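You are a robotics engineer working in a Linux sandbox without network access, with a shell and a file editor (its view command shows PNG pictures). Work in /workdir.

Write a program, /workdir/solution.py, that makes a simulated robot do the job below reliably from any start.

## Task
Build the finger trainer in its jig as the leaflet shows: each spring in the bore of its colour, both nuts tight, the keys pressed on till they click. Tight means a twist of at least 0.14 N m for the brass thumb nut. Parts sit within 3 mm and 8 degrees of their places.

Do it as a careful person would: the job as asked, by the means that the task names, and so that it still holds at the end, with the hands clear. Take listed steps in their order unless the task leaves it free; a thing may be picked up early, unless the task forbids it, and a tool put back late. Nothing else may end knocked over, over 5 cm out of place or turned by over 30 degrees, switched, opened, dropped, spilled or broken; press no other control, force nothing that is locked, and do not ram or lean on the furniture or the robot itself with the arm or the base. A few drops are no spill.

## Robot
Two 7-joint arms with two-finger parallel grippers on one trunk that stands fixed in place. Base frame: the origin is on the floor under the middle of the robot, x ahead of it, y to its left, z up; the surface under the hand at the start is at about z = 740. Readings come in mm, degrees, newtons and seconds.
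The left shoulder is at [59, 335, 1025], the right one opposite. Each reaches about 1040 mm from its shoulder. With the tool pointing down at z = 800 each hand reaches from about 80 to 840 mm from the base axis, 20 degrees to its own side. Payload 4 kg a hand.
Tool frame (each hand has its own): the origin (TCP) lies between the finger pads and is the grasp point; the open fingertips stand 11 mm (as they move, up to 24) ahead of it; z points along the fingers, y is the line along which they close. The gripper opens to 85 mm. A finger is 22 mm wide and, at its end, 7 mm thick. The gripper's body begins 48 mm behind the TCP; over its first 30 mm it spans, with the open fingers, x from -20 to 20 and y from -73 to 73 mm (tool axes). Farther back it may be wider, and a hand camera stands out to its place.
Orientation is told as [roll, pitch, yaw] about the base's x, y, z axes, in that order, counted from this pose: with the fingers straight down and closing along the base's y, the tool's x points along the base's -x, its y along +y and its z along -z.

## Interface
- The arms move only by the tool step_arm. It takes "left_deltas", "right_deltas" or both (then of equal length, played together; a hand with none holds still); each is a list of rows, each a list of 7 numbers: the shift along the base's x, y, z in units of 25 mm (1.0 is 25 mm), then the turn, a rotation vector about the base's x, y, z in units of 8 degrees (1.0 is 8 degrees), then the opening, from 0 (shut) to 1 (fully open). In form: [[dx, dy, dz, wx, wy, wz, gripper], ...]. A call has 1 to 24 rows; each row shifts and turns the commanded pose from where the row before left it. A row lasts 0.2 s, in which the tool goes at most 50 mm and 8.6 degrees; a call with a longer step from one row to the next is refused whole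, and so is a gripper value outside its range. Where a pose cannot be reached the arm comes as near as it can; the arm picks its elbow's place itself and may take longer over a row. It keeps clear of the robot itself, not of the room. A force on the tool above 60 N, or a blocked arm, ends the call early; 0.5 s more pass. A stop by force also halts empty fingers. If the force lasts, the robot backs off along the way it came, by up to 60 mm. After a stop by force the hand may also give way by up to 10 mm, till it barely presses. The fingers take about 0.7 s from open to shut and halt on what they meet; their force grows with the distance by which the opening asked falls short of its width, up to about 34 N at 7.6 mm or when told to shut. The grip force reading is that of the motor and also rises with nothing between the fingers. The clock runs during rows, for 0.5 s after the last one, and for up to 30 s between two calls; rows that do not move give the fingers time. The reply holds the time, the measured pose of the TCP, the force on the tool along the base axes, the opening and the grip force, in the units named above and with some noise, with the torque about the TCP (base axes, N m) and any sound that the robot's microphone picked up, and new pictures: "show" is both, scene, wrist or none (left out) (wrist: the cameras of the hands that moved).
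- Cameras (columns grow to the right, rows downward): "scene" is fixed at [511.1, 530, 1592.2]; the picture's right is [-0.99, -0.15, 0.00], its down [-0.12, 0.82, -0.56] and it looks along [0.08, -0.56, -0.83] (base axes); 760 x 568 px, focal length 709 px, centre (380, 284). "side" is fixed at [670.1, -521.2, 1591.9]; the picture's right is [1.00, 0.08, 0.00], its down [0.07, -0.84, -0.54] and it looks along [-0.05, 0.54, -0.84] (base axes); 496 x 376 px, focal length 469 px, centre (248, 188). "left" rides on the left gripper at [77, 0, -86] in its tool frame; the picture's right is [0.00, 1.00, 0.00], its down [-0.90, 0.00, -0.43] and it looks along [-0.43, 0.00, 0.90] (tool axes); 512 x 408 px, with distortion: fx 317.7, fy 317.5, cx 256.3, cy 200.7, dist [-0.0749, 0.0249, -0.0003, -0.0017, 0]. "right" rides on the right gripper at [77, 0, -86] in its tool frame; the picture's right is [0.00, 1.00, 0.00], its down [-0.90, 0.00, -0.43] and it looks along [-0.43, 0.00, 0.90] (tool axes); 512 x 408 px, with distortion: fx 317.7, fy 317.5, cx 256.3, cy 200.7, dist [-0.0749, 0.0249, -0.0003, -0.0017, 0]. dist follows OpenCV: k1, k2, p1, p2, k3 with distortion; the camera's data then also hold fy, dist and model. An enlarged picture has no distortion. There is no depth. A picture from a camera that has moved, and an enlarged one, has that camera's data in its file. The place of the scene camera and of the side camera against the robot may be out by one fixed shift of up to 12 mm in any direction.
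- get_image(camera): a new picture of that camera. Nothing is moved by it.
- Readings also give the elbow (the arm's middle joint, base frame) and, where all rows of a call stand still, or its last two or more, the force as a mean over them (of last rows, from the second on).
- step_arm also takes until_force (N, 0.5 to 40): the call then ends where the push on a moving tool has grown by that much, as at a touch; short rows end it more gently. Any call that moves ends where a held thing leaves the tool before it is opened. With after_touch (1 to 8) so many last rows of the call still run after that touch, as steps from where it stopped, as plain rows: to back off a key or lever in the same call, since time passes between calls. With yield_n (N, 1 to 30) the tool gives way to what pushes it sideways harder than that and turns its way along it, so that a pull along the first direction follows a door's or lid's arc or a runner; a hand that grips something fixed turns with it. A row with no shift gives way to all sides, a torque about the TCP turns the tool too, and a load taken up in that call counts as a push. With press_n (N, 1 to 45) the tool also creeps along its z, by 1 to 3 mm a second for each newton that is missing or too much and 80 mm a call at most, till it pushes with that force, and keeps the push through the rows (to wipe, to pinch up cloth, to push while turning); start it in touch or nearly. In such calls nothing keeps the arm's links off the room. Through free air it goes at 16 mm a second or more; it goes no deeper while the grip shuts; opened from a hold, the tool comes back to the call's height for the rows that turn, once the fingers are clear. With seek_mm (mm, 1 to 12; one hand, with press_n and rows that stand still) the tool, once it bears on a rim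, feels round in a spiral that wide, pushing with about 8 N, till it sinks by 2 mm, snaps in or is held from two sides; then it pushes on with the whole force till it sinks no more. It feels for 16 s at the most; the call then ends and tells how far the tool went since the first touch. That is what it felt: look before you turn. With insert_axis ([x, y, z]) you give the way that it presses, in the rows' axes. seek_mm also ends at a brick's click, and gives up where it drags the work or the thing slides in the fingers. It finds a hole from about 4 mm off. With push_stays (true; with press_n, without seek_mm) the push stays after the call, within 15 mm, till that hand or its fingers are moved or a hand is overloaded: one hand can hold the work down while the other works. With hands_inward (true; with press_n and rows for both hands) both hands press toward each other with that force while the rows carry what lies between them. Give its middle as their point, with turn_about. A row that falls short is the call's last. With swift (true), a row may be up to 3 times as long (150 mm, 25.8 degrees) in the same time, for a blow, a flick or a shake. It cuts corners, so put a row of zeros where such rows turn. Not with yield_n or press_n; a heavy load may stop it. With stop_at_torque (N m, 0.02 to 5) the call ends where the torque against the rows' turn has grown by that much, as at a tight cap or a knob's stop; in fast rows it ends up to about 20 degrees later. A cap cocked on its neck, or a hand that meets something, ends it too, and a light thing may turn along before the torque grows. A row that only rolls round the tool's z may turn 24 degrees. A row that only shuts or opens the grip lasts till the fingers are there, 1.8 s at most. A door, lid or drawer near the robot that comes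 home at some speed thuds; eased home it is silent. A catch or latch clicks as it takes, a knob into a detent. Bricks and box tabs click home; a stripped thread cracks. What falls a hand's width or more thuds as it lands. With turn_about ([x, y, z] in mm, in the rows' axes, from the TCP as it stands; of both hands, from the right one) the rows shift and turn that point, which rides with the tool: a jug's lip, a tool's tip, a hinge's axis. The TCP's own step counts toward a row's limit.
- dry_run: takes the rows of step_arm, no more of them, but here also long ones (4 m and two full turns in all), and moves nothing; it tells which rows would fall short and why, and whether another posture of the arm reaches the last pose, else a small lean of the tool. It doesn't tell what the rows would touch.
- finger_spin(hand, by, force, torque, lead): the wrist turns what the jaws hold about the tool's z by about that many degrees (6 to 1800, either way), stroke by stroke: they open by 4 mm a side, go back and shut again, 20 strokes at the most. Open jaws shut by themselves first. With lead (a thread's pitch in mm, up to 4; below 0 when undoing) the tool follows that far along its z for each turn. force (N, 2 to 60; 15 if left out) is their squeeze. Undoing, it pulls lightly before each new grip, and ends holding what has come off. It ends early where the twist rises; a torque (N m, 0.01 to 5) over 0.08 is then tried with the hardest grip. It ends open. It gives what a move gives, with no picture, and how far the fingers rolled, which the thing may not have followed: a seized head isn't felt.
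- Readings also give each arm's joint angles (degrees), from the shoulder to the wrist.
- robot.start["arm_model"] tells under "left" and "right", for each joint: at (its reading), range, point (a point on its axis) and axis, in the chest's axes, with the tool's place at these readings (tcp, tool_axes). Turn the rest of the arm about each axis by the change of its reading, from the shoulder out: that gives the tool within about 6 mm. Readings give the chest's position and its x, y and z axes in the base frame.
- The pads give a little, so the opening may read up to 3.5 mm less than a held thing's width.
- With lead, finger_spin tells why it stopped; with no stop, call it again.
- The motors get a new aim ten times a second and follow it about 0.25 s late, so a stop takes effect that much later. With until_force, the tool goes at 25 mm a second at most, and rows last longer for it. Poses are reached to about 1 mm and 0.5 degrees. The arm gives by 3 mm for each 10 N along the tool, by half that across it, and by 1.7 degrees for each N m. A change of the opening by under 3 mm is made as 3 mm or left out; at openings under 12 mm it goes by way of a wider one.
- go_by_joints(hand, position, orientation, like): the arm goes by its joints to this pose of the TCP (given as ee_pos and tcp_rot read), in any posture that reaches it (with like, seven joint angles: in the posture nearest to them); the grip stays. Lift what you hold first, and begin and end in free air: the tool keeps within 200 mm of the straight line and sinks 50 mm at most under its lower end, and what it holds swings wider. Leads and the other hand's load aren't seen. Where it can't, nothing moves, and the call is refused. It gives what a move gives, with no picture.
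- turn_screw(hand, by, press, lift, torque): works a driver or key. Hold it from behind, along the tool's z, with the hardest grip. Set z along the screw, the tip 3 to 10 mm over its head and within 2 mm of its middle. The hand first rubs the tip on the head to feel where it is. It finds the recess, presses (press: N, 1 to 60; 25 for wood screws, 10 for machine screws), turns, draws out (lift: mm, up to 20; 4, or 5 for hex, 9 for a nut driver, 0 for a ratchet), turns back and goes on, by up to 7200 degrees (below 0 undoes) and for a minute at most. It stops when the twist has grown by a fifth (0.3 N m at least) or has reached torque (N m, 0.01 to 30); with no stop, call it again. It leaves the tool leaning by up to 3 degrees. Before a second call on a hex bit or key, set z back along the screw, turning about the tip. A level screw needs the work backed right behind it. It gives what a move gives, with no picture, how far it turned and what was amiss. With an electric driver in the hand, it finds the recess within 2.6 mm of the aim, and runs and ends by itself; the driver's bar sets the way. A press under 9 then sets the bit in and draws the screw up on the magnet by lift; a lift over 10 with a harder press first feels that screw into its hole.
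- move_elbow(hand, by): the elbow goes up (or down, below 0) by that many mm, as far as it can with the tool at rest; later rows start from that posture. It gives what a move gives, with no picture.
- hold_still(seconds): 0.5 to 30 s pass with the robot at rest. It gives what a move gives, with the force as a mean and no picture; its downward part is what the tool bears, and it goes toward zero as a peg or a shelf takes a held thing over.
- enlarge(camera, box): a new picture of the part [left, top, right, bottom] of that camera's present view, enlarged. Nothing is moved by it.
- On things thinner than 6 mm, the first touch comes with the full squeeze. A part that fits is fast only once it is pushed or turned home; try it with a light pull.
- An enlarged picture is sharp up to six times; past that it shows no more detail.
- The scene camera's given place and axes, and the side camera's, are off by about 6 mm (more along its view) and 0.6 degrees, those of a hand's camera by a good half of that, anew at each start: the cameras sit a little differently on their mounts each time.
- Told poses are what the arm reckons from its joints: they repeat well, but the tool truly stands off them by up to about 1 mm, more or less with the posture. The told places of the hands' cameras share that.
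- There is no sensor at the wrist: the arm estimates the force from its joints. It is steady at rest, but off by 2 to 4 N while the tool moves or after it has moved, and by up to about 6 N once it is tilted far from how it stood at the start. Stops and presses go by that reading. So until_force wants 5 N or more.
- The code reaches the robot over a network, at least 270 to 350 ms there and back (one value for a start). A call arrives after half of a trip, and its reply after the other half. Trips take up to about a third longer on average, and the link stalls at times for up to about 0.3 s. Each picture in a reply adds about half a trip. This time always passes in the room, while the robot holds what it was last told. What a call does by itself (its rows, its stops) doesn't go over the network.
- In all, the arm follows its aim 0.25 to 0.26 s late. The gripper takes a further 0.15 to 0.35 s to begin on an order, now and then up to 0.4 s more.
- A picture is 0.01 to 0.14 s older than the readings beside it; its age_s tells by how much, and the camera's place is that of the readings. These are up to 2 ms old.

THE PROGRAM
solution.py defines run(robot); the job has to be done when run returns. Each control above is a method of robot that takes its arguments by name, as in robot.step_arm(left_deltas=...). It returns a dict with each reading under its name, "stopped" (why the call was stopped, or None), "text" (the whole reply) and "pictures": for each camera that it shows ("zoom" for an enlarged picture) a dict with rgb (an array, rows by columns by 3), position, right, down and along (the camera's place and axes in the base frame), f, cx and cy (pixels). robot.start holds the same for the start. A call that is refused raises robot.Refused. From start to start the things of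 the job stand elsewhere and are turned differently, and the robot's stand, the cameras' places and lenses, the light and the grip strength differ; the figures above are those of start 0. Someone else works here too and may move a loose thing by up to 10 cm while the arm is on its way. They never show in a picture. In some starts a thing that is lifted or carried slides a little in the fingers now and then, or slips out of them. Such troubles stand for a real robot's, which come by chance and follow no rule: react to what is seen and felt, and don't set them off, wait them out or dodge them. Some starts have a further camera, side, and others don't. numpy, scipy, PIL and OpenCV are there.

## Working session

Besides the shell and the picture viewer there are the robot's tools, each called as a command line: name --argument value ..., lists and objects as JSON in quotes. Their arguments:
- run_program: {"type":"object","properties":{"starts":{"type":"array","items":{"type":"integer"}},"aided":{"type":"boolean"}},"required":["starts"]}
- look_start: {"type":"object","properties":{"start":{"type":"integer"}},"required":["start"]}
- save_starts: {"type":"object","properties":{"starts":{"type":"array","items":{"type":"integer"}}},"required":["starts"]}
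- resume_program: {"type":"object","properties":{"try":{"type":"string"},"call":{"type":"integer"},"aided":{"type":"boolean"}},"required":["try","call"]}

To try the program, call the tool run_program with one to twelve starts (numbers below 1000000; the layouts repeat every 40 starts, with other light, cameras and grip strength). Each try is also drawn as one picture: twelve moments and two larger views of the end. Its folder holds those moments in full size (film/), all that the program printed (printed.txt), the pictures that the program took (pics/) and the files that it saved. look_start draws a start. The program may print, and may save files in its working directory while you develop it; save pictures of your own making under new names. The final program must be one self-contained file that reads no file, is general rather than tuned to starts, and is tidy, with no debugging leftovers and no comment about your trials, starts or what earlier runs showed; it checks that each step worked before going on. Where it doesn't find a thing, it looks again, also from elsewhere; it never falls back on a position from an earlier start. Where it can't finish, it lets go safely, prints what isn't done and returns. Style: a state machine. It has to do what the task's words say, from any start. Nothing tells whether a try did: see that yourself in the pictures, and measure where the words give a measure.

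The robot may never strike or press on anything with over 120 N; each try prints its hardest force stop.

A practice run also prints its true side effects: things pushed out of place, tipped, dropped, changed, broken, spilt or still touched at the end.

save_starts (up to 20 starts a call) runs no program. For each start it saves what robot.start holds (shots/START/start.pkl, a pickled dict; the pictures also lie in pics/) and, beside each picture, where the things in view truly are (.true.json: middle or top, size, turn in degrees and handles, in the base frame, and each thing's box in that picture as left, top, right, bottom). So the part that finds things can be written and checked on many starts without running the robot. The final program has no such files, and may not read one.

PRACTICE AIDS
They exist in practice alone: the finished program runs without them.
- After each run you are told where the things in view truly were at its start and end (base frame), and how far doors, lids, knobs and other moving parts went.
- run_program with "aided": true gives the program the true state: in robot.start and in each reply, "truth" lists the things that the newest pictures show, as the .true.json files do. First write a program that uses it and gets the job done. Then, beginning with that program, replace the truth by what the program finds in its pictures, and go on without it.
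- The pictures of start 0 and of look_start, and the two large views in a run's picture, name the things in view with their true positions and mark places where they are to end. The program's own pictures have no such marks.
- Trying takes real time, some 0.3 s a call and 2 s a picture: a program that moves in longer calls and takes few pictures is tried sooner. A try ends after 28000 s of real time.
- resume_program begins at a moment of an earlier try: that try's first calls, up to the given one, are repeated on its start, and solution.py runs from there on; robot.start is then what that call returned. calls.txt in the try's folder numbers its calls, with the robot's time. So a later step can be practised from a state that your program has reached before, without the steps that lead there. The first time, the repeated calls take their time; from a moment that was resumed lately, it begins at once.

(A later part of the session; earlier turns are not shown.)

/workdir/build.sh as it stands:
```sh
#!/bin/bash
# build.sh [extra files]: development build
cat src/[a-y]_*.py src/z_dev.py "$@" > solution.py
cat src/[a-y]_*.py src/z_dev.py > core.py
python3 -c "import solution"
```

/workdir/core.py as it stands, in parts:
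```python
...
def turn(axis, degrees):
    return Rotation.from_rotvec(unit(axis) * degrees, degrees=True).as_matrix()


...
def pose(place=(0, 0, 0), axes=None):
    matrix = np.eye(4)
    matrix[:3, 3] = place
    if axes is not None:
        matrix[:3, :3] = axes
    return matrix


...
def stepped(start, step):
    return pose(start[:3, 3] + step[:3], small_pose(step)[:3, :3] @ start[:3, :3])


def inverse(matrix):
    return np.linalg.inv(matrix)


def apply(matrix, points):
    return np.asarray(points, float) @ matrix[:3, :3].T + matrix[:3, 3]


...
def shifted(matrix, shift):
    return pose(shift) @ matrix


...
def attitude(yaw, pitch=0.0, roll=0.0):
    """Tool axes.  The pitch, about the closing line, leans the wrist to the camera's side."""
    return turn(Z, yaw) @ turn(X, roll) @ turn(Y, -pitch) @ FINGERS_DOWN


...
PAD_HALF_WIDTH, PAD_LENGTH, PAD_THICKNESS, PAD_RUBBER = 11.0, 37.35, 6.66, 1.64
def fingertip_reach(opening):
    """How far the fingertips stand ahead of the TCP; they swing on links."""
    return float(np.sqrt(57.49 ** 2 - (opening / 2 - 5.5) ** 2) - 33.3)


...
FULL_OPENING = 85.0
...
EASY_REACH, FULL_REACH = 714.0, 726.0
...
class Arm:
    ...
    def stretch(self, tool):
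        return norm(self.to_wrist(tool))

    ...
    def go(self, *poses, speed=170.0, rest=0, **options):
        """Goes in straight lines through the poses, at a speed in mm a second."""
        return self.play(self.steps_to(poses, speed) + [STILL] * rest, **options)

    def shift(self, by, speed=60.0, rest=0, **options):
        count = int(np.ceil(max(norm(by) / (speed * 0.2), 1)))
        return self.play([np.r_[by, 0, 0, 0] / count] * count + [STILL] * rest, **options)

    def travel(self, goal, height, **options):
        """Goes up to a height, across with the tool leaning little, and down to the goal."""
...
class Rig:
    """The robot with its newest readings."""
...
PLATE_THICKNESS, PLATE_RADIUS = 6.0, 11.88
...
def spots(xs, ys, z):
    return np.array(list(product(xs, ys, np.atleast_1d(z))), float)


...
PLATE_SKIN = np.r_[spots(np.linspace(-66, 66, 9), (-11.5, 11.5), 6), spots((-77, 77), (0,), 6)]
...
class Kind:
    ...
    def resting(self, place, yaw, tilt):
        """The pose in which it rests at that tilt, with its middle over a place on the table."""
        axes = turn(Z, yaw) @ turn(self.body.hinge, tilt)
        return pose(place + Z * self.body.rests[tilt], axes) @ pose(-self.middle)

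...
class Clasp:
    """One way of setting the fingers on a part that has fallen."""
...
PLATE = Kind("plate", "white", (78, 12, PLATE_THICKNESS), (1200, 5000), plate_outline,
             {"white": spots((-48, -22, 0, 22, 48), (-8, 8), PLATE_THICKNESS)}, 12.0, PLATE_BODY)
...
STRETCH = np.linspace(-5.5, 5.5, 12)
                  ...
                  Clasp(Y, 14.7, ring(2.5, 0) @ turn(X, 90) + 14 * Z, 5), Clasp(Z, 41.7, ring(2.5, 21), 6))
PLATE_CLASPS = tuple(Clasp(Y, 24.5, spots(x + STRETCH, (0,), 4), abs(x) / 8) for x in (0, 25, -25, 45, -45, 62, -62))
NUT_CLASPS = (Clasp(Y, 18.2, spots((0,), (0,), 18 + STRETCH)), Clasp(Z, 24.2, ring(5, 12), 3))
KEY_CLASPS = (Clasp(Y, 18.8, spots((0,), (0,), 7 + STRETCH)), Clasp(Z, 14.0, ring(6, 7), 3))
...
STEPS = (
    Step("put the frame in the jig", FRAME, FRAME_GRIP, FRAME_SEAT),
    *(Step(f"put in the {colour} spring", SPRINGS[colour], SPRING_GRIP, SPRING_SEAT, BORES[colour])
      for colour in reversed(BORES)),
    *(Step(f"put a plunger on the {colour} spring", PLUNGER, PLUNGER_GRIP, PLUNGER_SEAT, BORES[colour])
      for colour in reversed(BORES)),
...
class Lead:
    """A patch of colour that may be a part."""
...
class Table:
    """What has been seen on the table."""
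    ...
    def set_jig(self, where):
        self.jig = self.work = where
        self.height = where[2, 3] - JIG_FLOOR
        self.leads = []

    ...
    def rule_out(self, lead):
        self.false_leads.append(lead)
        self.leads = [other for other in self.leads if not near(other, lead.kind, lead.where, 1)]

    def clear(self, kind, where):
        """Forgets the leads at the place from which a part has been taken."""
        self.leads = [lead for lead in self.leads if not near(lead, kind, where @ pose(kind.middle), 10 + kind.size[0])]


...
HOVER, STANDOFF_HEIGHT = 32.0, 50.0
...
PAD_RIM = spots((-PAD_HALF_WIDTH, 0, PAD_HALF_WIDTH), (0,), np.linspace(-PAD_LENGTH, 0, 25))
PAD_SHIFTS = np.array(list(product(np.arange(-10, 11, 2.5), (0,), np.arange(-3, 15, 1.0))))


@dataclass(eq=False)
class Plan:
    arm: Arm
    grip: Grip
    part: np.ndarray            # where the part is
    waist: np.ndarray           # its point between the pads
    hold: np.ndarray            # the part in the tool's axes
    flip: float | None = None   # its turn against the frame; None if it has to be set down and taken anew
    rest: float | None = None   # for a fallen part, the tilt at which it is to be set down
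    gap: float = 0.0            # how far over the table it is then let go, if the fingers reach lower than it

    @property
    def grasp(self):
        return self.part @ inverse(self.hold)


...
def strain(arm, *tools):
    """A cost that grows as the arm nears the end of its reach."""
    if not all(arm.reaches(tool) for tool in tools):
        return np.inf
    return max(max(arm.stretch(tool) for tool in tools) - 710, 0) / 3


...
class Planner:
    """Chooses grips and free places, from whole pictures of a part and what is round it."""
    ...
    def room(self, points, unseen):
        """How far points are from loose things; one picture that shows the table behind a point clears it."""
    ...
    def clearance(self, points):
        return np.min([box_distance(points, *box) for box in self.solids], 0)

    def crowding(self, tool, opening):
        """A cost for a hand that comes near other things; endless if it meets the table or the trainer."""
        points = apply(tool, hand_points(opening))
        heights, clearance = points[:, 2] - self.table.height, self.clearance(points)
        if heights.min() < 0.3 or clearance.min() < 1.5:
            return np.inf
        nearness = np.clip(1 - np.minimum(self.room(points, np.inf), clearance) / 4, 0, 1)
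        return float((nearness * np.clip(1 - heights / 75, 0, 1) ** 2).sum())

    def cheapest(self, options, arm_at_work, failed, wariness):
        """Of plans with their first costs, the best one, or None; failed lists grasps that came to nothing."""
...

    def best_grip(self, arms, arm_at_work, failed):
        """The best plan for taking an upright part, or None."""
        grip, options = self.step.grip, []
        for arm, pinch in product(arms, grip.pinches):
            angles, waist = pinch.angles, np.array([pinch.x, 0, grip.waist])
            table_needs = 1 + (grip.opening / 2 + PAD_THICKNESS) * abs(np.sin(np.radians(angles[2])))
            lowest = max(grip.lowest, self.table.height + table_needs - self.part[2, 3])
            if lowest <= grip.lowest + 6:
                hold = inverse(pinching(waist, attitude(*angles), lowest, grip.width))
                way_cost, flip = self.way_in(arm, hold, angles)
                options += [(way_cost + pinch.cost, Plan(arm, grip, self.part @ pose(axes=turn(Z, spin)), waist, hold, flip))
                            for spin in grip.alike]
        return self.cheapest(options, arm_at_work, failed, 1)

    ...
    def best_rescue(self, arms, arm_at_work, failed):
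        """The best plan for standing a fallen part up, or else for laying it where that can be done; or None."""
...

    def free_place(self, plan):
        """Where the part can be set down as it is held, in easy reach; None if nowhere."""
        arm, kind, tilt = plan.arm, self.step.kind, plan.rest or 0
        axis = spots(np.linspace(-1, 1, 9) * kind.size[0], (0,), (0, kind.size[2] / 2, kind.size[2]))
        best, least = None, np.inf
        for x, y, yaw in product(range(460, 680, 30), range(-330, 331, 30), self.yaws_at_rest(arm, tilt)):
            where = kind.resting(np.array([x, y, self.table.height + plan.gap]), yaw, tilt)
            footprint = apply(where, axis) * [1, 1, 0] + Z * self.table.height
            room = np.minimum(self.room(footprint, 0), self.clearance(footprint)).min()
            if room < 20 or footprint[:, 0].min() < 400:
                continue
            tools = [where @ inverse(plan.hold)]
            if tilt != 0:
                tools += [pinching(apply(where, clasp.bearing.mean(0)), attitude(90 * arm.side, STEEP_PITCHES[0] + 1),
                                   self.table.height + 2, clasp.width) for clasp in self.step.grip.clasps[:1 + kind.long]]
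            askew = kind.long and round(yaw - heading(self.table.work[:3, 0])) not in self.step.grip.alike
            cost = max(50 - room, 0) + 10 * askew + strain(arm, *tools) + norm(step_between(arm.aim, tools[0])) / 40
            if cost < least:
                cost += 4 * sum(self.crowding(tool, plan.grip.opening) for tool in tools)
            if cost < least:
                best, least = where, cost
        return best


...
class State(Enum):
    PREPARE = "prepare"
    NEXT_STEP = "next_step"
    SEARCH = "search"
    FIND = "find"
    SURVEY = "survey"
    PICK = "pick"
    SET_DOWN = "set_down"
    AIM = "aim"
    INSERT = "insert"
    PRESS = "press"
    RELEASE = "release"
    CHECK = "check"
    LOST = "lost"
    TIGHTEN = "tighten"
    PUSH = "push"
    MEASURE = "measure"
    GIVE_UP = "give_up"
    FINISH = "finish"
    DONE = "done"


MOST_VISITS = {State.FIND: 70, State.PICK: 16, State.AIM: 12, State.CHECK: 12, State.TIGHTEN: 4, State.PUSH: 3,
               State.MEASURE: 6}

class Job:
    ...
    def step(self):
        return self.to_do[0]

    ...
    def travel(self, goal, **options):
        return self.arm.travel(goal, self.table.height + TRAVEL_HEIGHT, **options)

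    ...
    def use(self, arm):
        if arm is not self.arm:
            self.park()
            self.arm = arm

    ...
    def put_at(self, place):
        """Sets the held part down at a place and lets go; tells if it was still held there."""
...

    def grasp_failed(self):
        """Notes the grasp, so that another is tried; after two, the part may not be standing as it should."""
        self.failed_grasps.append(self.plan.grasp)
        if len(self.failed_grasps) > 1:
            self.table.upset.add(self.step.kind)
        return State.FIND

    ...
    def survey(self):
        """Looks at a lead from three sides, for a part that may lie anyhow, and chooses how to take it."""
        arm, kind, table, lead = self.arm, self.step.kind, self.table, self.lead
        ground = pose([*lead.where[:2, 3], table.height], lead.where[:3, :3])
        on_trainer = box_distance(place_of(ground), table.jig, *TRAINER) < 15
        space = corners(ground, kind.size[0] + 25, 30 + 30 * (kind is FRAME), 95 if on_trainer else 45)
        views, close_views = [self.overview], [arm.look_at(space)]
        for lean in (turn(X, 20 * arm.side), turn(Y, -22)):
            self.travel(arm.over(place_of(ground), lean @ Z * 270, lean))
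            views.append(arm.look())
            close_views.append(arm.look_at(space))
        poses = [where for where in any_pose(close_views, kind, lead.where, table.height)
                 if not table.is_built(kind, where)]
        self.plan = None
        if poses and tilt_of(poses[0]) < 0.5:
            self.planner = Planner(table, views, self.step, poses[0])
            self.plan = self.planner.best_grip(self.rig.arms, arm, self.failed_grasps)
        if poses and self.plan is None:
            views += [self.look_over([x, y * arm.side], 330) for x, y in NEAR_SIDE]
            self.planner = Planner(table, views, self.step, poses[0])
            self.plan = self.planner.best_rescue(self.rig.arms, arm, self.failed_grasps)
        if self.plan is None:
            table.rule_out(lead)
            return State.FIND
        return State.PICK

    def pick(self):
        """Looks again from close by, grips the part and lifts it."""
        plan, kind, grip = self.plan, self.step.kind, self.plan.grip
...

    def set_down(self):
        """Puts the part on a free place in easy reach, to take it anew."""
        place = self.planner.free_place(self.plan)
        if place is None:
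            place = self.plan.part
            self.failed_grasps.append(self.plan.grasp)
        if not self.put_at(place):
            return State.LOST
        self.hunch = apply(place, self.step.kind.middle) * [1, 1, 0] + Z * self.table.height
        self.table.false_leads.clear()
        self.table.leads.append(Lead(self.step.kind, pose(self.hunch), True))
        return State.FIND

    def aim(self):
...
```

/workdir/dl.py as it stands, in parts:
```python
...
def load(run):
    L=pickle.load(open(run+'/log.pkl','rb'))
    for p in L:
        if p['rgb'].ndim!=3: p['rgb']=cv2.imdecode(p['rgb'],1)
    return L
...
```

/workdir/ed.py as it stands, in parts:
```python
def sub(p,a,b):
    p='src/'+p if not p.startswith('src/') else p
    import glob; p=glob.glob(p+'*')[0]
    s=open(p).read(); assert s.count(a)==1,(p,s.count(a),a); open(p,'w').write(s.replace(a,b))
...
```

```bash
cd /workdir; cat tr.py pv.py sf.py; python3 tr.py 036_start27 236 376 b 230 | head -120
```

```text
import sys,glob,re
f=glob.glob('runs/'+sys.argv[1]+'*')[0]+'/trace.txt'; a,b=int(sys.argv[2]),int(sys.argv[3]); n=0
brief=len(sys.argv)>4
for l in open(f):
    m=re.match(r'\s+#(\d+)',l) or re.search(r'\] call (\d+)',l)
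    if m: n=int(m.group(1))
    if a<=n<=b:
        if brief and (l.startswith('  #') and not any(k in l for k in ('stopped','heard','until','seek','spin'))): continue
        l=l.rstrip().replace('stopped in row','stop r').replace('the force on the tool changed by as much as was asked','FORCE').replace("{'until_force': ",'{uf ').replace(' lean [ 0. -0.]','').replace(' lean [-0. -0.]','').replace(' lean [-0.  0.]','').replace(' lean [0. 0.]','').replace('_outline','').replace('.0,',',').replace('.0]',']')
        print(re.sub(r' +',' ',l)[:int(sys.argv[5]) if len(sys.argv)>5 else 260])
import sys,glob,dl
run=glob.glob('runs/'+sys.argv[1]+'*')[0]; L=dl.load(run)
class V: pass
items=[]
for i in eval(sys.argv[2]):
    v=V(); v.rgb=L[i]['rgb']; items.append((v,[],f"{i} {L[i]['tag']}"))
dl.draw(items,'view/a.png',int(sys.argv[3]),float(sys.argv[4]))
import sys,glob,core,dl,numpy as np
from core import *
run=glob.glob('runs/'+sys.argv[1]+'*')[0]; L=dl.load(run); E=dl.extra(run)
sel=eval(sys.argv[2]) if len(sys.argv)>2 else None
items=[]
for k,(i,o,T,q) in enumerate(E['fits']):
    if sel is not None and k not in sel: continue
    if i is None or o=='<lambda>': continue
    p=L[i]; v=dl.mkview(p)
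    items.append((v,[({k.name:k for k in (FRAME,PLATE,PLUNGER,NUT,KEY,*SPRINGS.values())}[o[5:]].body.outline if o[:5]=='body:' else getattr(core,o),T)],f'{k}/{i} {o} {q:.2f}'))
dl.draw(items,'view/a.png',int(sys.argv[3]) if len(sys.argv)>3 else 4,float(sys.argv[4]) if len(sys.argv)>4 else .75)
FIND [put on the guide plate] call 237 t=352
SEARCH [put on the guide plate] call 237 t=352
FIND [put on the guide plate] call 239 t=354
 fit61 pic89 plate [ 801.36 -172.19 751.2 ] yaw 104.0 q1.00
 fit62 pic89 plate [ 801.39 -172.16 751.04] yaw 104.0 q1.00 marks 1.00
 fit63 pic89 plate [ 803.78 -171.47 739.63] yaw 104.5 q0.36
 fit64 pic89 plate [ 803.73 -170.96 739.66] yaw 104.5 q0.34 marks 1.00
 plan [ 801.39 -172.16 751.04] yaw -76.0 tilt 0 rest None w 24.5 37 crowd 0.0 right [-75.96 -18. 12. ] flip 0 stretch 706 cpu 0.9
PICK [put on the guide plate] call 242 t=357
 fit65 pic90 plate [ 801.6 -171.85 751.44] yaw -76.0 q0.99
 fit66 pic90 plate [ 801.58 -171.84 751.51] yaw -76.0 q0.99 marks 0.90
 #245 364.2 r 8x [ -0. 0.2 -31.5] {uf 8} -> [799.2, -178.7, 773.5] [12.4, 17.4, -72.2] F[0.8, -0.7, 0.2] w36.8
 TRUTH [([803, -172, 786], -76, 0)]
AIM [put on the guide plate] call 247 t=367
 #249 371.4 r 9x [-38.4 80.7 95.5] -> [740.6, -56, 901.6] [12.5, 17.8, -86] F[-0.3, -0.3, -0.8] w38.4 heard: thud
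CHAOS 9 5 7
 TRUTH [([840, -35, 743], -80, 180)]
LOST [put on the guide plate] call 250 t=373
 TRUTH [([840, -35, 743], -80, 180)]
FIND [put on the guide plate] call 253 t=376
SURVEY [put on the guide plate] call 255 t=378
 fit67 pic95 any_pose lead [837.03 -37.11 751.52] [([840.8, -36.2, 742.6], 0), ([840.8, -36.2, 742.6], 0), ([840.4, -36.2, 743.1], 2)]
 TRUTH [([840, -35, 743], -80, 180)]
FIND [put on the guide plate] call 266 t=391
SEARCH [put on the guide plate] call 266 t=391
FIND [put on the guide plate] call 268 t=394
FIND [put on the guide plate] call 270 t=396
FIND [put on the guide plate] call 272 t=398
SEARCH [put on the guide plate] call 272 t=398
FIND [put on the guide plate] call 274 t=402
SEARCH [put on the guide plate] call 274 t=402
FIND [put on the guide plate] call 276 t=405
SEARCH [put on the guide plate] call 276 t=405
FIND [put on the guide plate] call 279 t=410
FIND [put on the guide plate] call 282 t=417
FIND [put on the guide plate] call 284 t=419
FIND [put on the guide plate] call 286 t=421
SEARCH [put on the guide plate] call 286 t=421
FIND [put on the guide plate] call 289 t=427
SEARCH [put on the guide plate] call 289 t=427
FIND [put on the guide plate] call 291 t=429
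SEARCH [put on the guide plate] call 291 t=429
FIND [put on the guide plate] call 293 t=432
SEARCH [put on the guide plate] call 293 t=432
FIND [put on the guide plate] call 296 t=437
SEARCH [put on the guide plate] call 296 t=437
FIND [put on the guide plate] call 298 t=441
SEARCH [put on the guide plate] call 298 t=441
FIND [put on the guide plate] call 300 t=445
SEARCH [put on the guide plate] call 300 t=445
FIND [put on the guide plate] call 302 t=448
SEARCH [put on the guide plate] call 302 t=448
FIND [put on the guide plate] call 305 t=453
SEARCH [put on the guide plate] call 305 t=453
FIND [put on the guide plate] call 307 t=455
SEARCH [put on the guide plate] call 307 t=455
FIND [put on the guide plate] call 309 t=458
SEARCH [put on the guide plate] call 309 t=458
FIND [put on the guide plate] call 311 t=460
SEARCH [put on the guide plate] call 311 t=460
FIND [put on the guide plate] call 314 t=467
SEARCH [put on the guide plate] call 314 t=467
FIND [put on the guide plate] call 316 t=472
SURVEY [put on the guide plate] call 318 t=474
 fit68 pic125 any_pose lead [836.93 -36.98 751.52] [([840.7, -36.3, 742.7], 0), ([840.8, -36.3, 742.5], 0), ([840.8, -36.3, 742.5], 0)]
 TRUTH [([840, -35, 743], -80, 180)]
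FIND [put on the guide plate] call 329 t=487
SURVEY [put on the guide plate] call 331 t=490
 fit69 pic133 any_pose lead [958.08 -73.2 751.52] []
 TRUTH [([840, -35, 743], -80, 180)]
FIND [put on the guide plate] call 338 t=496
SURVEY [put on the guide plate] call 340 t=500
 fit70 pic139 any_pose lead [840.11 -54.58 751.52] [([840.6, -36.2, 742.8], 0), ([840.6, -36.2, 742.8], 0), ([840.3, -36.2, 743], 3)]
 TRUTH [([840, -35, 743], -80, 180)]
FIND [put on the guide plate] call 351 t=514
SEARCH [put on the guide plate] call 351 t=514
FIND [put on the guide plate] call 353 t=518
SEARCH [put on the guide plate] call 353 t=518
FIND [put on the guide plate] call 355 t=521
SEARCH [put on the guide plate] call 355 t=521
FIND [put on the guide plate] call 358 t=527
SURVEY [put on the guide plate] call 360 t=529
 fit71 pic150 any_pose lead [835.07 -25.12 751.52] [([839.6, -34.9, 742.4], 0), ([839.6, -34.9, 742.4], 0), ([839.7, -34.9, 742.4], 0)]
 TRUTH [([840, -35, 743], -80, 180)]
FIND [put on the guide plate] call 371 t=543
SEARCH [put on the guide plate] call 371 t=543
FIND [put on the guide plate] call 373 t=547
SEARCH [put on the guide plate] call 373 t=547
FIND [put on the guide plate] call 375 t=549
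SEARCH [put on the guide plate] call 375 t=549
GIVE_UP [put on the guide plate] call 375 t=549
FINISH [put on the guide plate] call 375 t=549
```

View /workdir/runs/036_start27/film.png

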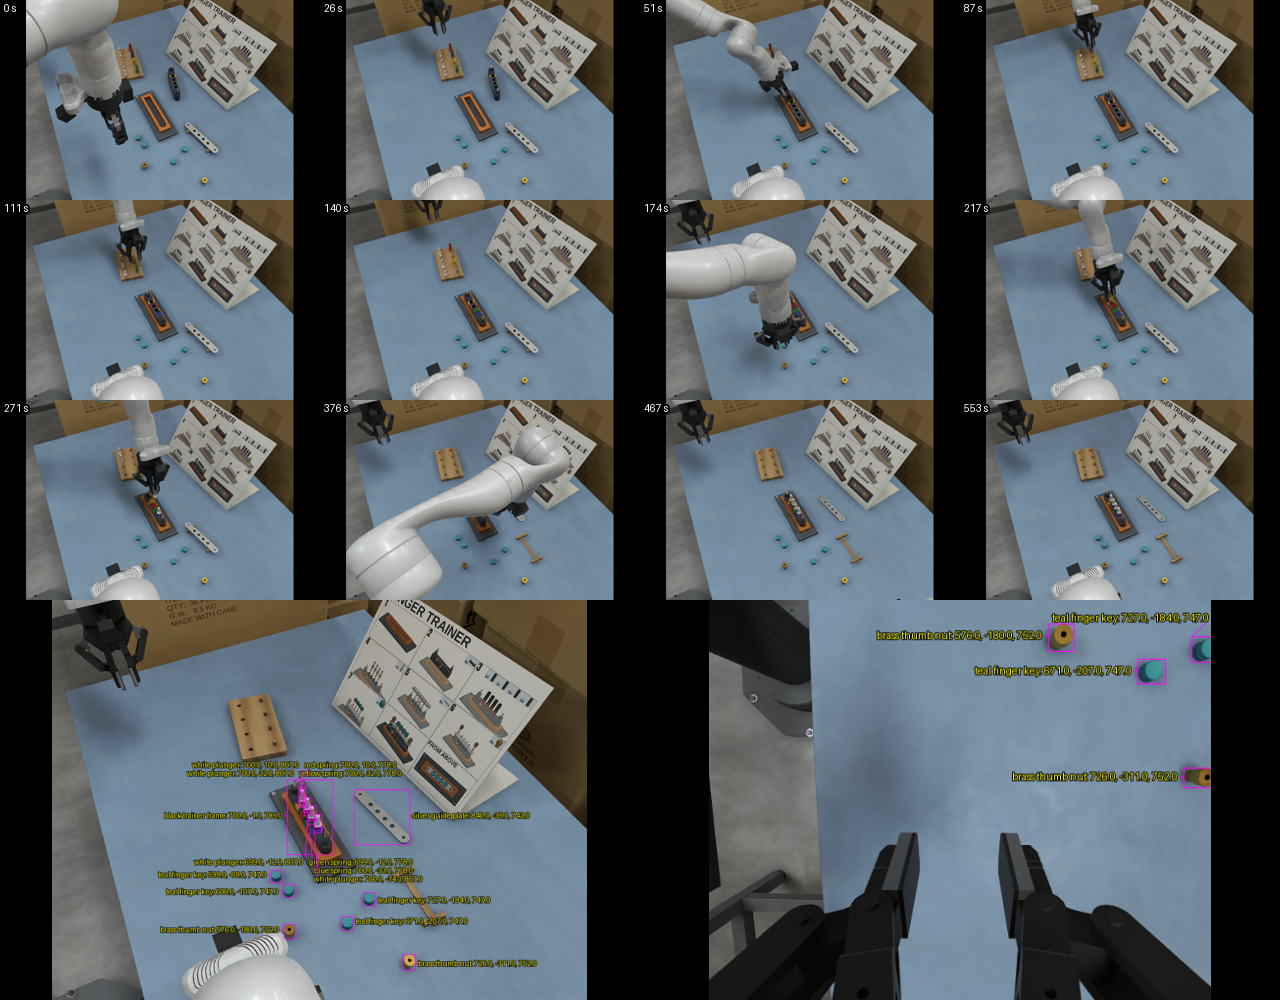

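```bash
cd /workdir; cat t35.py; cat dl.py | head -60; grep -h "LOST \[" runs/*/trace.txt | wc -l; for d in runs/*; do if [ -f $d/trace.txt ] && ! grep -q CHAOS $d/trace.txt; then grep -H "^LOST \[" $d/trace.txt; fi; done | cut -c1-120; cat runs/036_start25/trace.txt | grep -n -B12 -A8 "^LOST.*call 205" | cut -c1-220
```

```text
from core import *
import pickle,collections,sys
class Fake:
    def __init__(s,i): s.start=pickle.load(open(f'shots/{i}/start.pkl','rb'))
rig=Rig(Fake(0)); tb=Table(); tb.set_jig(pose([700,0,750],turn(Z,-90)))
for st in (STEPS[0],STEPS[5],STEPS[1],STEPS[10],STEPS[-1]):
  kind=st.kind; tilt=[t for t in kind.body.rests if t%180][0]
  for x in (850,880,910):
    s=''
    for yaw in range(0,360,30):
      P=kind.resting(np.array([x,170,740.]),yaw,tilt); pl=Planner(tb,[],st,P); p=pl.best_rescue(rig.arms,rig.left,[])
      s+=' '+('   -' if p is None else '%4.0f'%attitude_angles(p.grasp[:3,:3])[1])
    print(kind.name[:7].ljust(7),x,s,flush=True)
import pickle,glob,cv2,numpy as np
def load(run):
    L=pickle.load(open(run+'/log.pkl','rb'))
    for p in L:
        if p['rgb'].ndim!=3: p['rgb']=cv2.imdecode(p['rgb'],1)
    return L
def extra(run): return pickle.load(open(run+'/extra.pkl','rb'))
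def draw(items,out,cols=3,scale=1.0):
    """items: (view,[(outline,pose)...],label)"""
    from core import edges_in_view,apply
    ims=[]
    for it in items:
        v=it[0]
        im=cv2.resize(v.rgb[:,:,::-1],None,fx=scale,fy=scale,interpolation=cv2.INTER_CUBIC if scale>=1 else cv2.INTER_AREA)
        for k,(o,T) in enumerate(it[1]):
            e=edges_in_view(v,o,T)
            for u in v.project(apply(T,e[:,0])): cv2.circle(im,tuple(int(round(((a+.5)*scale-.5)*16)) for a in u),14,[(255,0,255),(0,255,0),(0,255,255)][k%3],-1,cv2.LINE_AA,4)
        c=np.zeros((int(412*scale)+1,int(512*scale)+1,3),np.uint8); im=im[:c.shape[0],:c.shape[1]]; c[:im.shape[0],:im.shape[1]]=im
        if len(it)>2: cv2.putText(c,str(it[2]),(3,16),0,0.5,(0,0,255),1,cv2.LINE_AA)
        ims.append(c)
    while len(ims)%cols: ims.append(np.zeros_like(ims[0]))
    cv2.imwrite(out,np.vstack([np.hstack(ims[i:i+cols]) for i in range(0,len(ims),cols)]))
def mkview(p):
    from core import View,CAMERA_MOUNT
    if p['rgb'].ndim!=3: p=dict(p,rgb=cv2.imdecode(p['rgb'],1))
    return View(p,p['mount'],p['opening'],p['mat'],p.get('told',CAMERA_MOUNT))
def drops(pat='018_*'):
    for run in sorted(glob.glob('runs/'+pat)):
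        L=pickle.load(open(run+'/log.pkl','rb'))
        for name,t,idx,jig,work in extra(run).get('drops',[]):
            V=[mkview(L[i]) for i in idx]
            V[0].mat=V[1].mat
            yield f"{run[9:]}/{idx[0]}",name,t,V,jig,work
165
runs/014_start1/trace.txt:LOST [put the frame in the jig] call 49 t=64
runs/014_start2/trace.txt:LOST [put the frame in the jig] call 46 t=62
runs/017_start5/trace.txt:LOST [put a plunger on the blue spring] call 165 t=243
runs/017_start5/trace.txt:LOST [put a plunger on the green spring] call 220 t=321
runs/017_start8/trace.txt:LOST [put a plunger on the red spring] call 156 t=233
runs/018_start11/trace.txt:LOST [put in the green spring] call 68 t=104
runs/020_start14/trace.txt:LOST [put on the guide plate] call 237 t=382
runs/020_start15/trace.txt:LOST [put on the guide plate] call 215 t=308
runs/020_start17/trace.txt:LOST [put on the guide plate] call 216 t=339
runs/020_start21/trace.txt:LOST [put on the guide plate] call 230 t=342
runs/025_start104/trace.txt:LOST [put the frame in the jig] call 26 t=43
runs/025_start109/trace.txt:LOST [put on the nut at the round end] call 239 t=377
runs/025_start109/trace.txt:LOST [press on the key over the red spring] call 375 t=961
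runs/025_start109/trace.txt:LOST [press on the key over the red spring] call 435 t=1060
runs/025_start116/trace.txt:LOST [press on the key over the blue spring] call 384 t=950
runs/025_start116/trace.txt:LOST [press on the key over the blue spring] call 406 t=984
runs/028_start116/trace.txt:LOST [put in the blue spring] call 46 t=79
runs/028_start116/trace.txt:LOST [put on the nut at the square end] call 305 t=482
runs/029_start109/trace.txt:LOST [press on the key over the red spring] call 320 t=867
runs/030_start109/trace.txt:LOST [press on the key over the red spring] call 320 t=867
runs/030_start109/trace.txt:LOST [press on the key over the green spring] call 391 t=971
runs/030_start109/trace.txt:LOST [press on the key over the blue spring] call 574 t=1269
323-    plan [ 804.2  -154.17  751.74] yaw -81.9 lean [0. 0.] tilt 0 rest None w 24.5 37 crowd 0.3 right [-81.93 -18.    12.  ] flip 0 stretch 699 cpu 0.8
324-PICK [put on the guide plate] call 199 t=304
325-  #200 307.8 r  7x [  53.2   49.7 -113.4]  -> [801.3, -159.8, 804.0] [12.4, 17.4, -77.9] F[-1.6, -0.1, 1.0] w37.6  
326-    fit61 pic68 plate_outline [ 804.22 -154.1   751.98] yaw -81.9 lean [0. 0.] q1.00
327-    fit62 pic68 plate_outline [ 804.21 -154.09  752.03] yaw -81.9 lean [0. 0.] q1.00 marks 1.00
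328-  #202 311.2 r  8x [ -0.6  -1.3 -31.8] {'until_force': 8} -> [801.1, -161.5, 773.1] [12.4, 17.4, -77.9] F[-1.1, 0.4, 1.4] w37.6  
329-  #203 312.8 r  1x [0. 0. 0.]  -> [800.9, -161.8, 772.8] [12.7, 17.8, -77.8] F[-1.0, 0.4, 1.1] w24.8  
330-  #204 314.3 r  3x [ 0.  0. 32.]  -> [800.3, -160.4, 805.3] [12.7, 17.8, -77.8] F[-1.4, -0.7, -0.5] w24.8  
331-    TRUTH [([803.0, -153.0, 788.0], -82.0, 0)]
332-AIM [put on the guide plate] call 204 t=314
333-  #205 315.9 r  3x [-23.8  39.8   0.2]  -> [776.8, -121.8, 806.0] [12.7, 17.8, -77.8] F[-0.9, -1.1, 0.2] w0.0 stopped in row 3 (right hand): the held thing left the tool 
334-    TRUTH [([791.0, -120.0, 754.0], -78.0, 5)]
335:LOST [put on the guide plate] call 205 t=316
336-  #206 317.5 r  1x [0. 0. 0.]  -> [776.7, -121.8, 806.5] [12.7, 17.8, -77.8] F[-0.7, -1.2, 0.1] w34.6  
337-  #207 319.8 r  7x [-30.1 -77.5 112. ]  -> [746.6, -199.1, 918.5] [0.0, 17.9, -90.2] F[-1.8, 1.2, 0.8] w34.6  
338-    TRUTH [([791.0, -120.0, 754.0], -78.0, 5)]
339-FIND [put on the guide plate] call 208 t=320
340-  #209 321.6 r  2x [ 0.2 -3.8 -0.1]  -> [747.1, -202.7, 917.9] [0.0, 17.9, -90.2] F[-1.5, 1.2, 1.2] w34.6  
341-SURVEY [put on the guide plate] call 210 t=322
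342-  #212 324.2 r  4x [-33.5  69.  -12.8]  -> [713.7, -133.9, 905.5] [0.0, -2.1, -89.9] F[-0.9, 0.3, 0.7] w34.6  
343-  #215 327.7 r  8x [ 17.7 -32.  -18.6]  -> [731.7, -166.1, 886.7] [22.9, 16.5, -83.0] F[-2.2, -0.8, -0.6] w34.6  
```

```bash
cd /workdir; cat > t36.py <<'E'
from core import *
import pickle,collections,sys
class Fake:
    def __init__(s,i): s.start=pickle.load(open(f'shots/{i}/start.pkl','rb'))
rig=Rig(Fake(0)); tb=Table(); tb.set_jig(pose([700,0,750],turn(Z,-90)))
for st in STEPS[:9]: tb.built.append((st.kind,tb.work@pose([st.x,0,st.seat.height])))
st=STEPS[9]; kind=st.kind
Y0=(-200,-120,-40,40)
print('yaw\\x',[f'y={y}' for y in Y0])
xs=(600,640,650,755,765,780,800,820,840,860,880)
print('    ',' | '.join(' '.join('%d'%(x//10%10) for x in xs) for y in Y0))
for yaw in (0,30,45,60,70,80,90,100,110,120,135,150):
    out=[]
    for y in Y0:
        s=[]
        for x in xs:
            P=kind.resting(np.array([x,y,740.]),yaw,0); pl=Planner(tb,[],st,P)
            rim_=apply(P,PLATE_SKIN)
            if pl.clearance(rim_).min()<0: s.append('#'); continue
            p=pl.best_grip(rig.arms,rig.right,[])
            if p: s.append('g' if p.flip is not None else 's'); continue
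            p=pl.best_rescue(rig.arms,rig.right,[])
            s.append('r' if p else '-')
        out.append(' '.join(s))
    print('%3d '%yaw,' | '.join(out),flush=True)
E
time python3 t36.py
```

```text
yaw\x ['y=-200', 'y=-120', 'y=-40', 'y=40']
     0 4 5 5 6 8 0 2 4 6 8 | 0 4 5 5 6 8 0 2 4 6 8 | 0 4 5 5 6 8 0 2 4 6 8 | 0 4 5 5 6 8 0 2 4 6 8
  0  g g g g g g g g g g g | # # # # # # # g g g g | # # # # # # # g g g g | # # # # # # # g g g g
 30  g g g g g g g g g g g | # # # g g g g g g g g | # # # # # # # g g g g | # # # # # # # g g g g
 45  g g g g g g g g g g g | g # # g g g g g g g g | g # # # # # g g g g g | g # # # # # g g g g -
 60  g g g g g g g g g g - | g # # g g g g g g g - | g # # # # # g g g g - | g # # # # # g g g - -
 70  g g g g g g g g g - - | g # # g g g g g g - - | g # # # # g g g - - - | g # # # # - g - - - -
 80  g g g g g g g - - - - | g # # g g g g - - - - | g # # # - g g - - - - | g # # # - - - - - - -
 90  g g g g g g - - - - - | g g # g g g - - - - - | g - # - r - - - - - - | g - # - r - - - - - -
100  g g g g g - - - - - - | g g g # - - - - - - - | g # # # - - - - - - - | g # # # - g g - - - -
110  g g g g g g - - - - - | g g g # # - - - - - - | g # # # # - g - - - - | g # # # # g g g - - -
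120  g g g g g g g - - - - | g g g # # # g - - - - | g # # # # # g g g - - | g # # # # # g g g g -
135  g g g g g g g g g g - | g g g # # # g g - - - | g # # # # # g g g g - | g # # # # # g g g g g
150  g g g g g g g g g g g | g g g # # # # g g g - | # # # # # # # g g g g | # # # # # # # g g g g
real	0m8.566s
user	0m8.364s
sys	0m0.325s
```

```bash
cd /workdir; cp -r src old/src_before_slide; cat ed.py mkstate.py x_put.py x_drop.py
```

```text
def sub(p,a,b):
    p='src/'+p if not p.startswith('src/') else p
    import glob; p=glob.glob(p+'*')[0]
    s=open(p).read(); assert s.count(a)==1,(p,s.count(a),a); open(p,'w').write(s.replace(a,b))
def between(p,a,b,new):
    import glob; p=glob.glob('src/'+p+'*')[0]
    s=open(p).read(); assert s.count(a)==1,(p,s.count(a),a); i=s.index(a); j=s.index(b,i+1) if b else len(s); open(p,'w').write(s[:i]+new+s[j:])
import sys,glob,pickle,base64
E=pickle.load(open(glob.glob('runs/'+sys.argv[1]+'*')[0]+'/extra.pkl','rb')); n=int(sys.argv[2])
open('state.py','w').write(f"BLOB={base64.b64encode(E['states'][n])!r}\nBLOBN={n}\n")
def tweak(job,state):
    spy=job.rig.robot; aim=Job.aim; seen=set()
    def aim2(job):
        k=len(STEPS)-len(job.to_do)
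        if k in seen or k not in PUTS: return aim(job)
        seen.add(k); arm=job.arm; x,y,yaw,pitch,h=PUTS[k]
        back=arm.drawn_in(pose([650,100*arm.side,900],attitude(90*arm.side,-18)))
        job.travel(pose([x,y,740+h],attitude(90*arm.side+yaw,pitch)))
        arm.grip(job.plan.grip.width+20); arm.play([STILL]*5); job.travel(back); spy.notes.append(f'[put{k}]')
        return State.LOST
    Job.aim=aim2
def tweak(job,state):
    spy=job.rig.robot; seed=int(abs(spy.start['left_ee_pos'][0]*10+spy.start['right_ee_pos'][1]*10)); rng=np.random.default_rng(seed)
    keep=[0,5,10][seed%3]; spy.extra['drops']=[]; aim=Job.aim; say('KEEP',keep); spy.notes.append(f'keep{keep}')
    def aim2(job):
        k=len(STEPS)-len(job.to_do)
        if k<keep: return aim(job)
        arm=job.arm; so=job.standoff(State.AIM); kind=job.step.kind
        arm.go(arm.drawn_in(shifted(arm.aim,Z*(so[2,3]-arm.aim[2,3]))))
        spy.get_image(camera='scene'); before=[t['centre'] for t in spy.truth if kind.name in t['name']]
        steps=arm.steps_to([so],170)+[STILL]*4; cut=int(min(rng.uniform(.2,1.3),1)*(len(steps)-4))
        rows=[[*map(float,s/[25,25,25,8,8,8]),(arm.asked_opening if i<cut-1 else job.step.grip.opening)/85] for i,s in enumerate(steps)]
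        for i in range(0,len(rows),24): job.rig.call('step_arm',**{f'{arm.name}_deltas':rows[i:i+24]})
        arm.asked_opening=job.step.grip.opening; arm.follow_aim(True)
        job.look_over(place_of(arm.tool),330); spy.get_image(camera='scene')
        c=[t for t in spy.truth if kind.name in t['name'] and all(norm(np.subtract(t['centre'],b))>3 for b in before)]
        say('DROP',kind.name,cut,len(steps)-4,c)
        if c:
            P=np.array(c[0]['centre'],float); job.use_arm_for(P[1],20); arm=job.arm; idx=[]; R=kind.size[0]+8 if kind.long else 32
            job.look_over(P); idx.append(len(spy.log)-1); arm.look_at(P,R); idx.append(len(spy.log)-1)
            for lean in (turn(Y,-25),turn(X,-25*arm.side)):
                job.travel(arm.over(P+lean@Z*270,turn(turn_vector(lean),15)@attitude(90*arm.side,WORK_PITCH))); arm.look_at(P,R); idx.append(len(spy.log)-1)
            spy.extra['drops'].append((kind.name,c[0],idx,job.table.jig,job.table.work)); spy.notes.append(f"{kind.name[-5:]}{c[0]['centre']}t{c[0]['tilt']}")
            job.table.false_leads.append(Lead(kind,pose(P),True)); job.table.leads=[l for l in job.table.leads if not near(l,kind,pose(P),25)]
        else: spy.notes.append(f'{kind.name[-5:]}?')
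        return State.NEXT_STEP
    Job.aim=aim2
    Job.tighten=lambda job: State.NEXT_STEP
```

```bash
cd /workdir; cat > e1.py <<'E'
from ed import *
sub('f_','''PAD_SHIFTS = np.array(list(product(np.arange(-10, 11, 2.5), (0,), np.arange(-3, 15, 1.0))))
''','''PAD_SHIFTS = np.array(list(product(np.arange(-10, 11, 2.5), (0,), np.arange(-3, 15, 1.0))))
SLIDES = sorted((np.array([x, y, 0, 0, 0, yaw], float) for x, y, yaw
                 in product(range(-60, 61, 20), range(-90, 91, 30), range(-60, 61, 15))), key=norm)
''')
sub('f_','''    gap: float = 0.0            # how far over the table it is then let go, if the fingers reach lower than it
''','''    gap: float = 0.0            # how far over the table it is then let go, if the fingers reach lower than it
    slide: np.ndarray | None = None     # the step by which it is slid over the table, if it isn't to be gripped
''')
sub('f_','''    def best_grip(self, arms, arm_at_work, failed):
        """The best plan for taking an upright part, or None."""
        grip, options = self.step.grip, []
''','''    def best_grip(self, arms, arm_at_work, failed, part=None):
        """The best plan for taking an upright part, or None."""
        grip, options = self.step.grip, []
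        part = self.part if part is None else part
''')
sub('f_','''table_needs - self.part[2, 3])''','''table_needs - part[2, 3])''')
sub('f_','''Plan(arm, grip, self.part @ pose(axes=turn(Z, spin)), waist, hold, flip))''','''Plan(arm, grip, part @ pose(axes=turn(Z, spin)), waist, hold, flip))''')
sub('f_','''    def free_place(self, plan):''','''    def best_slide(self, arms, arm_at_work, failed):
        """A plan for sliding the plate, under the open fingertips, to where it can be gripped; or None."""
        grip, top = replace(self.step.grip, opening=FULL_OPENING), Z * PLATE_THICKNESS
        corner = pose([PAD_HALF_WIDTH, 0, fingertip_reach(FULL_OPENING)])
        holds = [corner @ inverse(pose(top, attitude(yaw, pitch)))
                 for yaw, pitch in product((90, -90), (-18, -28, -8, -38))]
        for slide in SLIDES:
            way = [stepped(self.part, share * slide) for share in np.linspace(0, 1, 7)]
            rooms = np.array([self.table_room(apply(where, PLATE_SKIN)) for where in way])
            if (rooms < np.minimum(rooms[0] - 1, 3)).any() or rooms[-1].min() < 12:
                continue
            then = self.best_grip(arms, arm_at_work, [], way[-1])
            if then is None or then.arm.stretch(then.grasp) > EASY_REACH:
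                continue
            options = [(strain(arm, end) + self.crowding(end, FULL_OPENING),
                        Plan(arm, grip, self.part, top, hold, slide=slide))
                       for arm, hold in product(arms, holds) for end in [way[-1] @ inverse(hold)]]
            plan = self.cheapest(options, arm_at_work, failed, 1)
            if plan is not None:
                return plan
        return None

    def free_place(self, plan):''')
sub('f_','''    def crowding(self, tool, opening):''','''    def table_room(self, points):
        """How far points on the table are from anything else; what hasn't been seen is not free."""
        return np.minimum(self.room(points, 0), self.clearance(points))

    def crowding(self, tool, opening):''')
sub('f_','''            room = np.minimum(self.room(footprint, 0), self.clearance(footprint)).min()
''','''            room = self.table_room(footprint).min()
''')
sub('e_','''PLATE_CLASPS = tuple(Clasp(Y, 24.5, spots(x + STRETCH, (0,), 4), abs(x) / 8) for x in (0, 25, -25, 45, -45, 62, -62))
''','''PLATE_CLASPS = tuple(Clasp(turn(X, roll) @ Y, 24.5, spots(x + STRETCH, (0,), 4 - abs(roll) / 5),
                           abs(x) / 8 + abs(roll) / 2)
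                     for x, roll in product((0, 25, -25, 45, -45, 62, -62), (0, 6, -6, 11, -11)))
''')
sub('g_','''    SET_DOWN = "set_down"
''','''    SLIDE = "slide"
    SET_DOWN = "set_down"
''')
sub('g_','''MOST_VISITS = {State.FIND: 70, State.PICK: 16, State.AIM: 12, State.CHECK: 12, State.TIGHTEN: 4, State.PUSH: 3,
               State.MEASURE: 6}''','''MOST_VISITS = {State.FIND: 70, State.PICK: 16, State.SLIDE: 5, State.AIM: 12, State.CHECK: 12, State.TIGHTEN: 4,
               State.PUSH: 3, State.MEASURE: 6}''')
sub('g_','''            self.plan = self.planner.best_rescue(self.rig.arms, arm, self.failed_grasps)
        if self.plan is None:
            table.rule_out(lead)
            return State.FIND
        return State.PICK
''','''            self.plan = self.planner.best_rescue(self.rig.arms, arm, self.failed_grasps)
            if self.plan is None and kind is PLATE and poses[0][2, 3] < table.height + 2:
                self.plan = self.planner.best_slide(self.rig.arms, arm, self.failed_grasps)
        if self.plan is None:
            table.rule_out(lead)
            return State.FIND
        return State.PICK if self.plan.slide is None else State.SLIDE
''')
sub('g_','''    def set_down(self):''','''    def slide(self):
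        """Sets the open fingertips on the plate, and slides it to where it can be gripped."""
        plan = self.plan
        self.use(plan.arm)
        arm, place = self.arm, stepped(plan.part, plan.slide)
        arm.asked_opening = plan.grip.opening
        self.travel(shifted(plan.grasp, Z * HOVER))
        arm.go(shifted(plan.grasp, Z * 6))
        arm.go(shifted(plan.grasp, -Z * 6), speed=12, until_force=6)
        arm.go(place @ inverse(plan.part) @ arm.aim, speed=30, loaded=True)
        arm.shift(Z * HOVER)
        return self.look_for_it_at(place)

    def set_down(self):''')
sub('g_','''        if not self.put_at(place):
            return State.LOST
        self.hunch = apply(place, self.step.kind.middle) * [1, 1, 0] + Z * self.table.height
        self.table.false_leads.clear()
        self.table.leads.append(Lead(self.step.kind, pose(self.hunch), True))
        return State.FIND
''','''        return self.look_for_it_at(place) if self.put_at(place) else State.LOST
''')
sub('g_','''    def grasp_failed(self):''','''    def look_for_it_at(self, place):
        """Makes a lead of the place at which the part has been left."""
        self.hunch = apply(place, self.step.kind.middle) * [1, 1, 0] + Z * self.table.height
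        self.table.false_leads.clear()
        self.table.leads.append(Lead(self.step.kind, pose(self.hunch), True))
        return State.FIND

    def grasp_failed(self):''')
E
python3 e1.py; ./build.sh
sed -i "s/s.append('r' if p else '-')/s.append('r' if p else 'S' if pl.best_slide(rig.arms,rig.right,[]) else '-')/; s/^rig=/Planner.room=lambda s,p,u: np.full(len(p),99.)\nrig=/" t36.py; time python3 t36.py
```

```text
yaw\x ['y=-200', 'y=-120', 'y=-40', 'y=40']
     0 4 5 5 6 8 0 2 4 6 8 | 0 4 5 5 6 8 0 2 4 6 8 | 0 4 5 5 6 8 0 2 4 6 8 | 0 4 5 5 6 8 0 2 4 6 8
  0  g g g g g g g g g g g | # # # # # # # g g g g | # # # # # # # g g g g | # # # # # # # g g g g
 30  g g g g g g g g g g g | # # # g g g g g g g g | # # # # # # # g g g g | # # # # # # # g g g g
 45  g g g g g g g g g g g | g # # g g g g g g g g | g # # # # # g g g g g | g # # # # # g g g g -
 60  g g g g g g g g g g - | g # # g g g g g g g - | g # # # # # g g g g - | g # # # # # g g g - -
 70  g g g g g g g g g - - | g # # g g g g g g - - | g # # # # g g g - - - | g # # # # - g - - - -
 80  g g g g g g g S - - - | g # # g g g g - - - - | g # # # - g g - - - - | g # # # - - - - - - -
 90  g g g g g g S S - - - | g g # g g g S - - - - | g S # - r - - - - - - | g S # - r - - - - - -
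100  g g g g g S S S - - - | g g g # - S S - - - - | g # # # - - - - - - - | g # # # - g g - - - -
110  g g g g g g S S - - - | g g g # # S S - - - - | g # # # # - g - - - - | g # # # # g g g - - -
120  g g g g g g g S - - - | g g g # # # g - - - - | g # # # # # g g g - - | g # # # # # g g g g -
135  g g g g g g g g g g - | g g g # # # g g - - - | g # # # # # g g g g - | g # # # # # g g g g g
150  g g g g g g g g g g g | g g g # # # # g g g - | # # # # # # # g g g g | # # # # # # # g g g g
real	8m39.635s
user	8m36.082s
sys	0m2.436s
```

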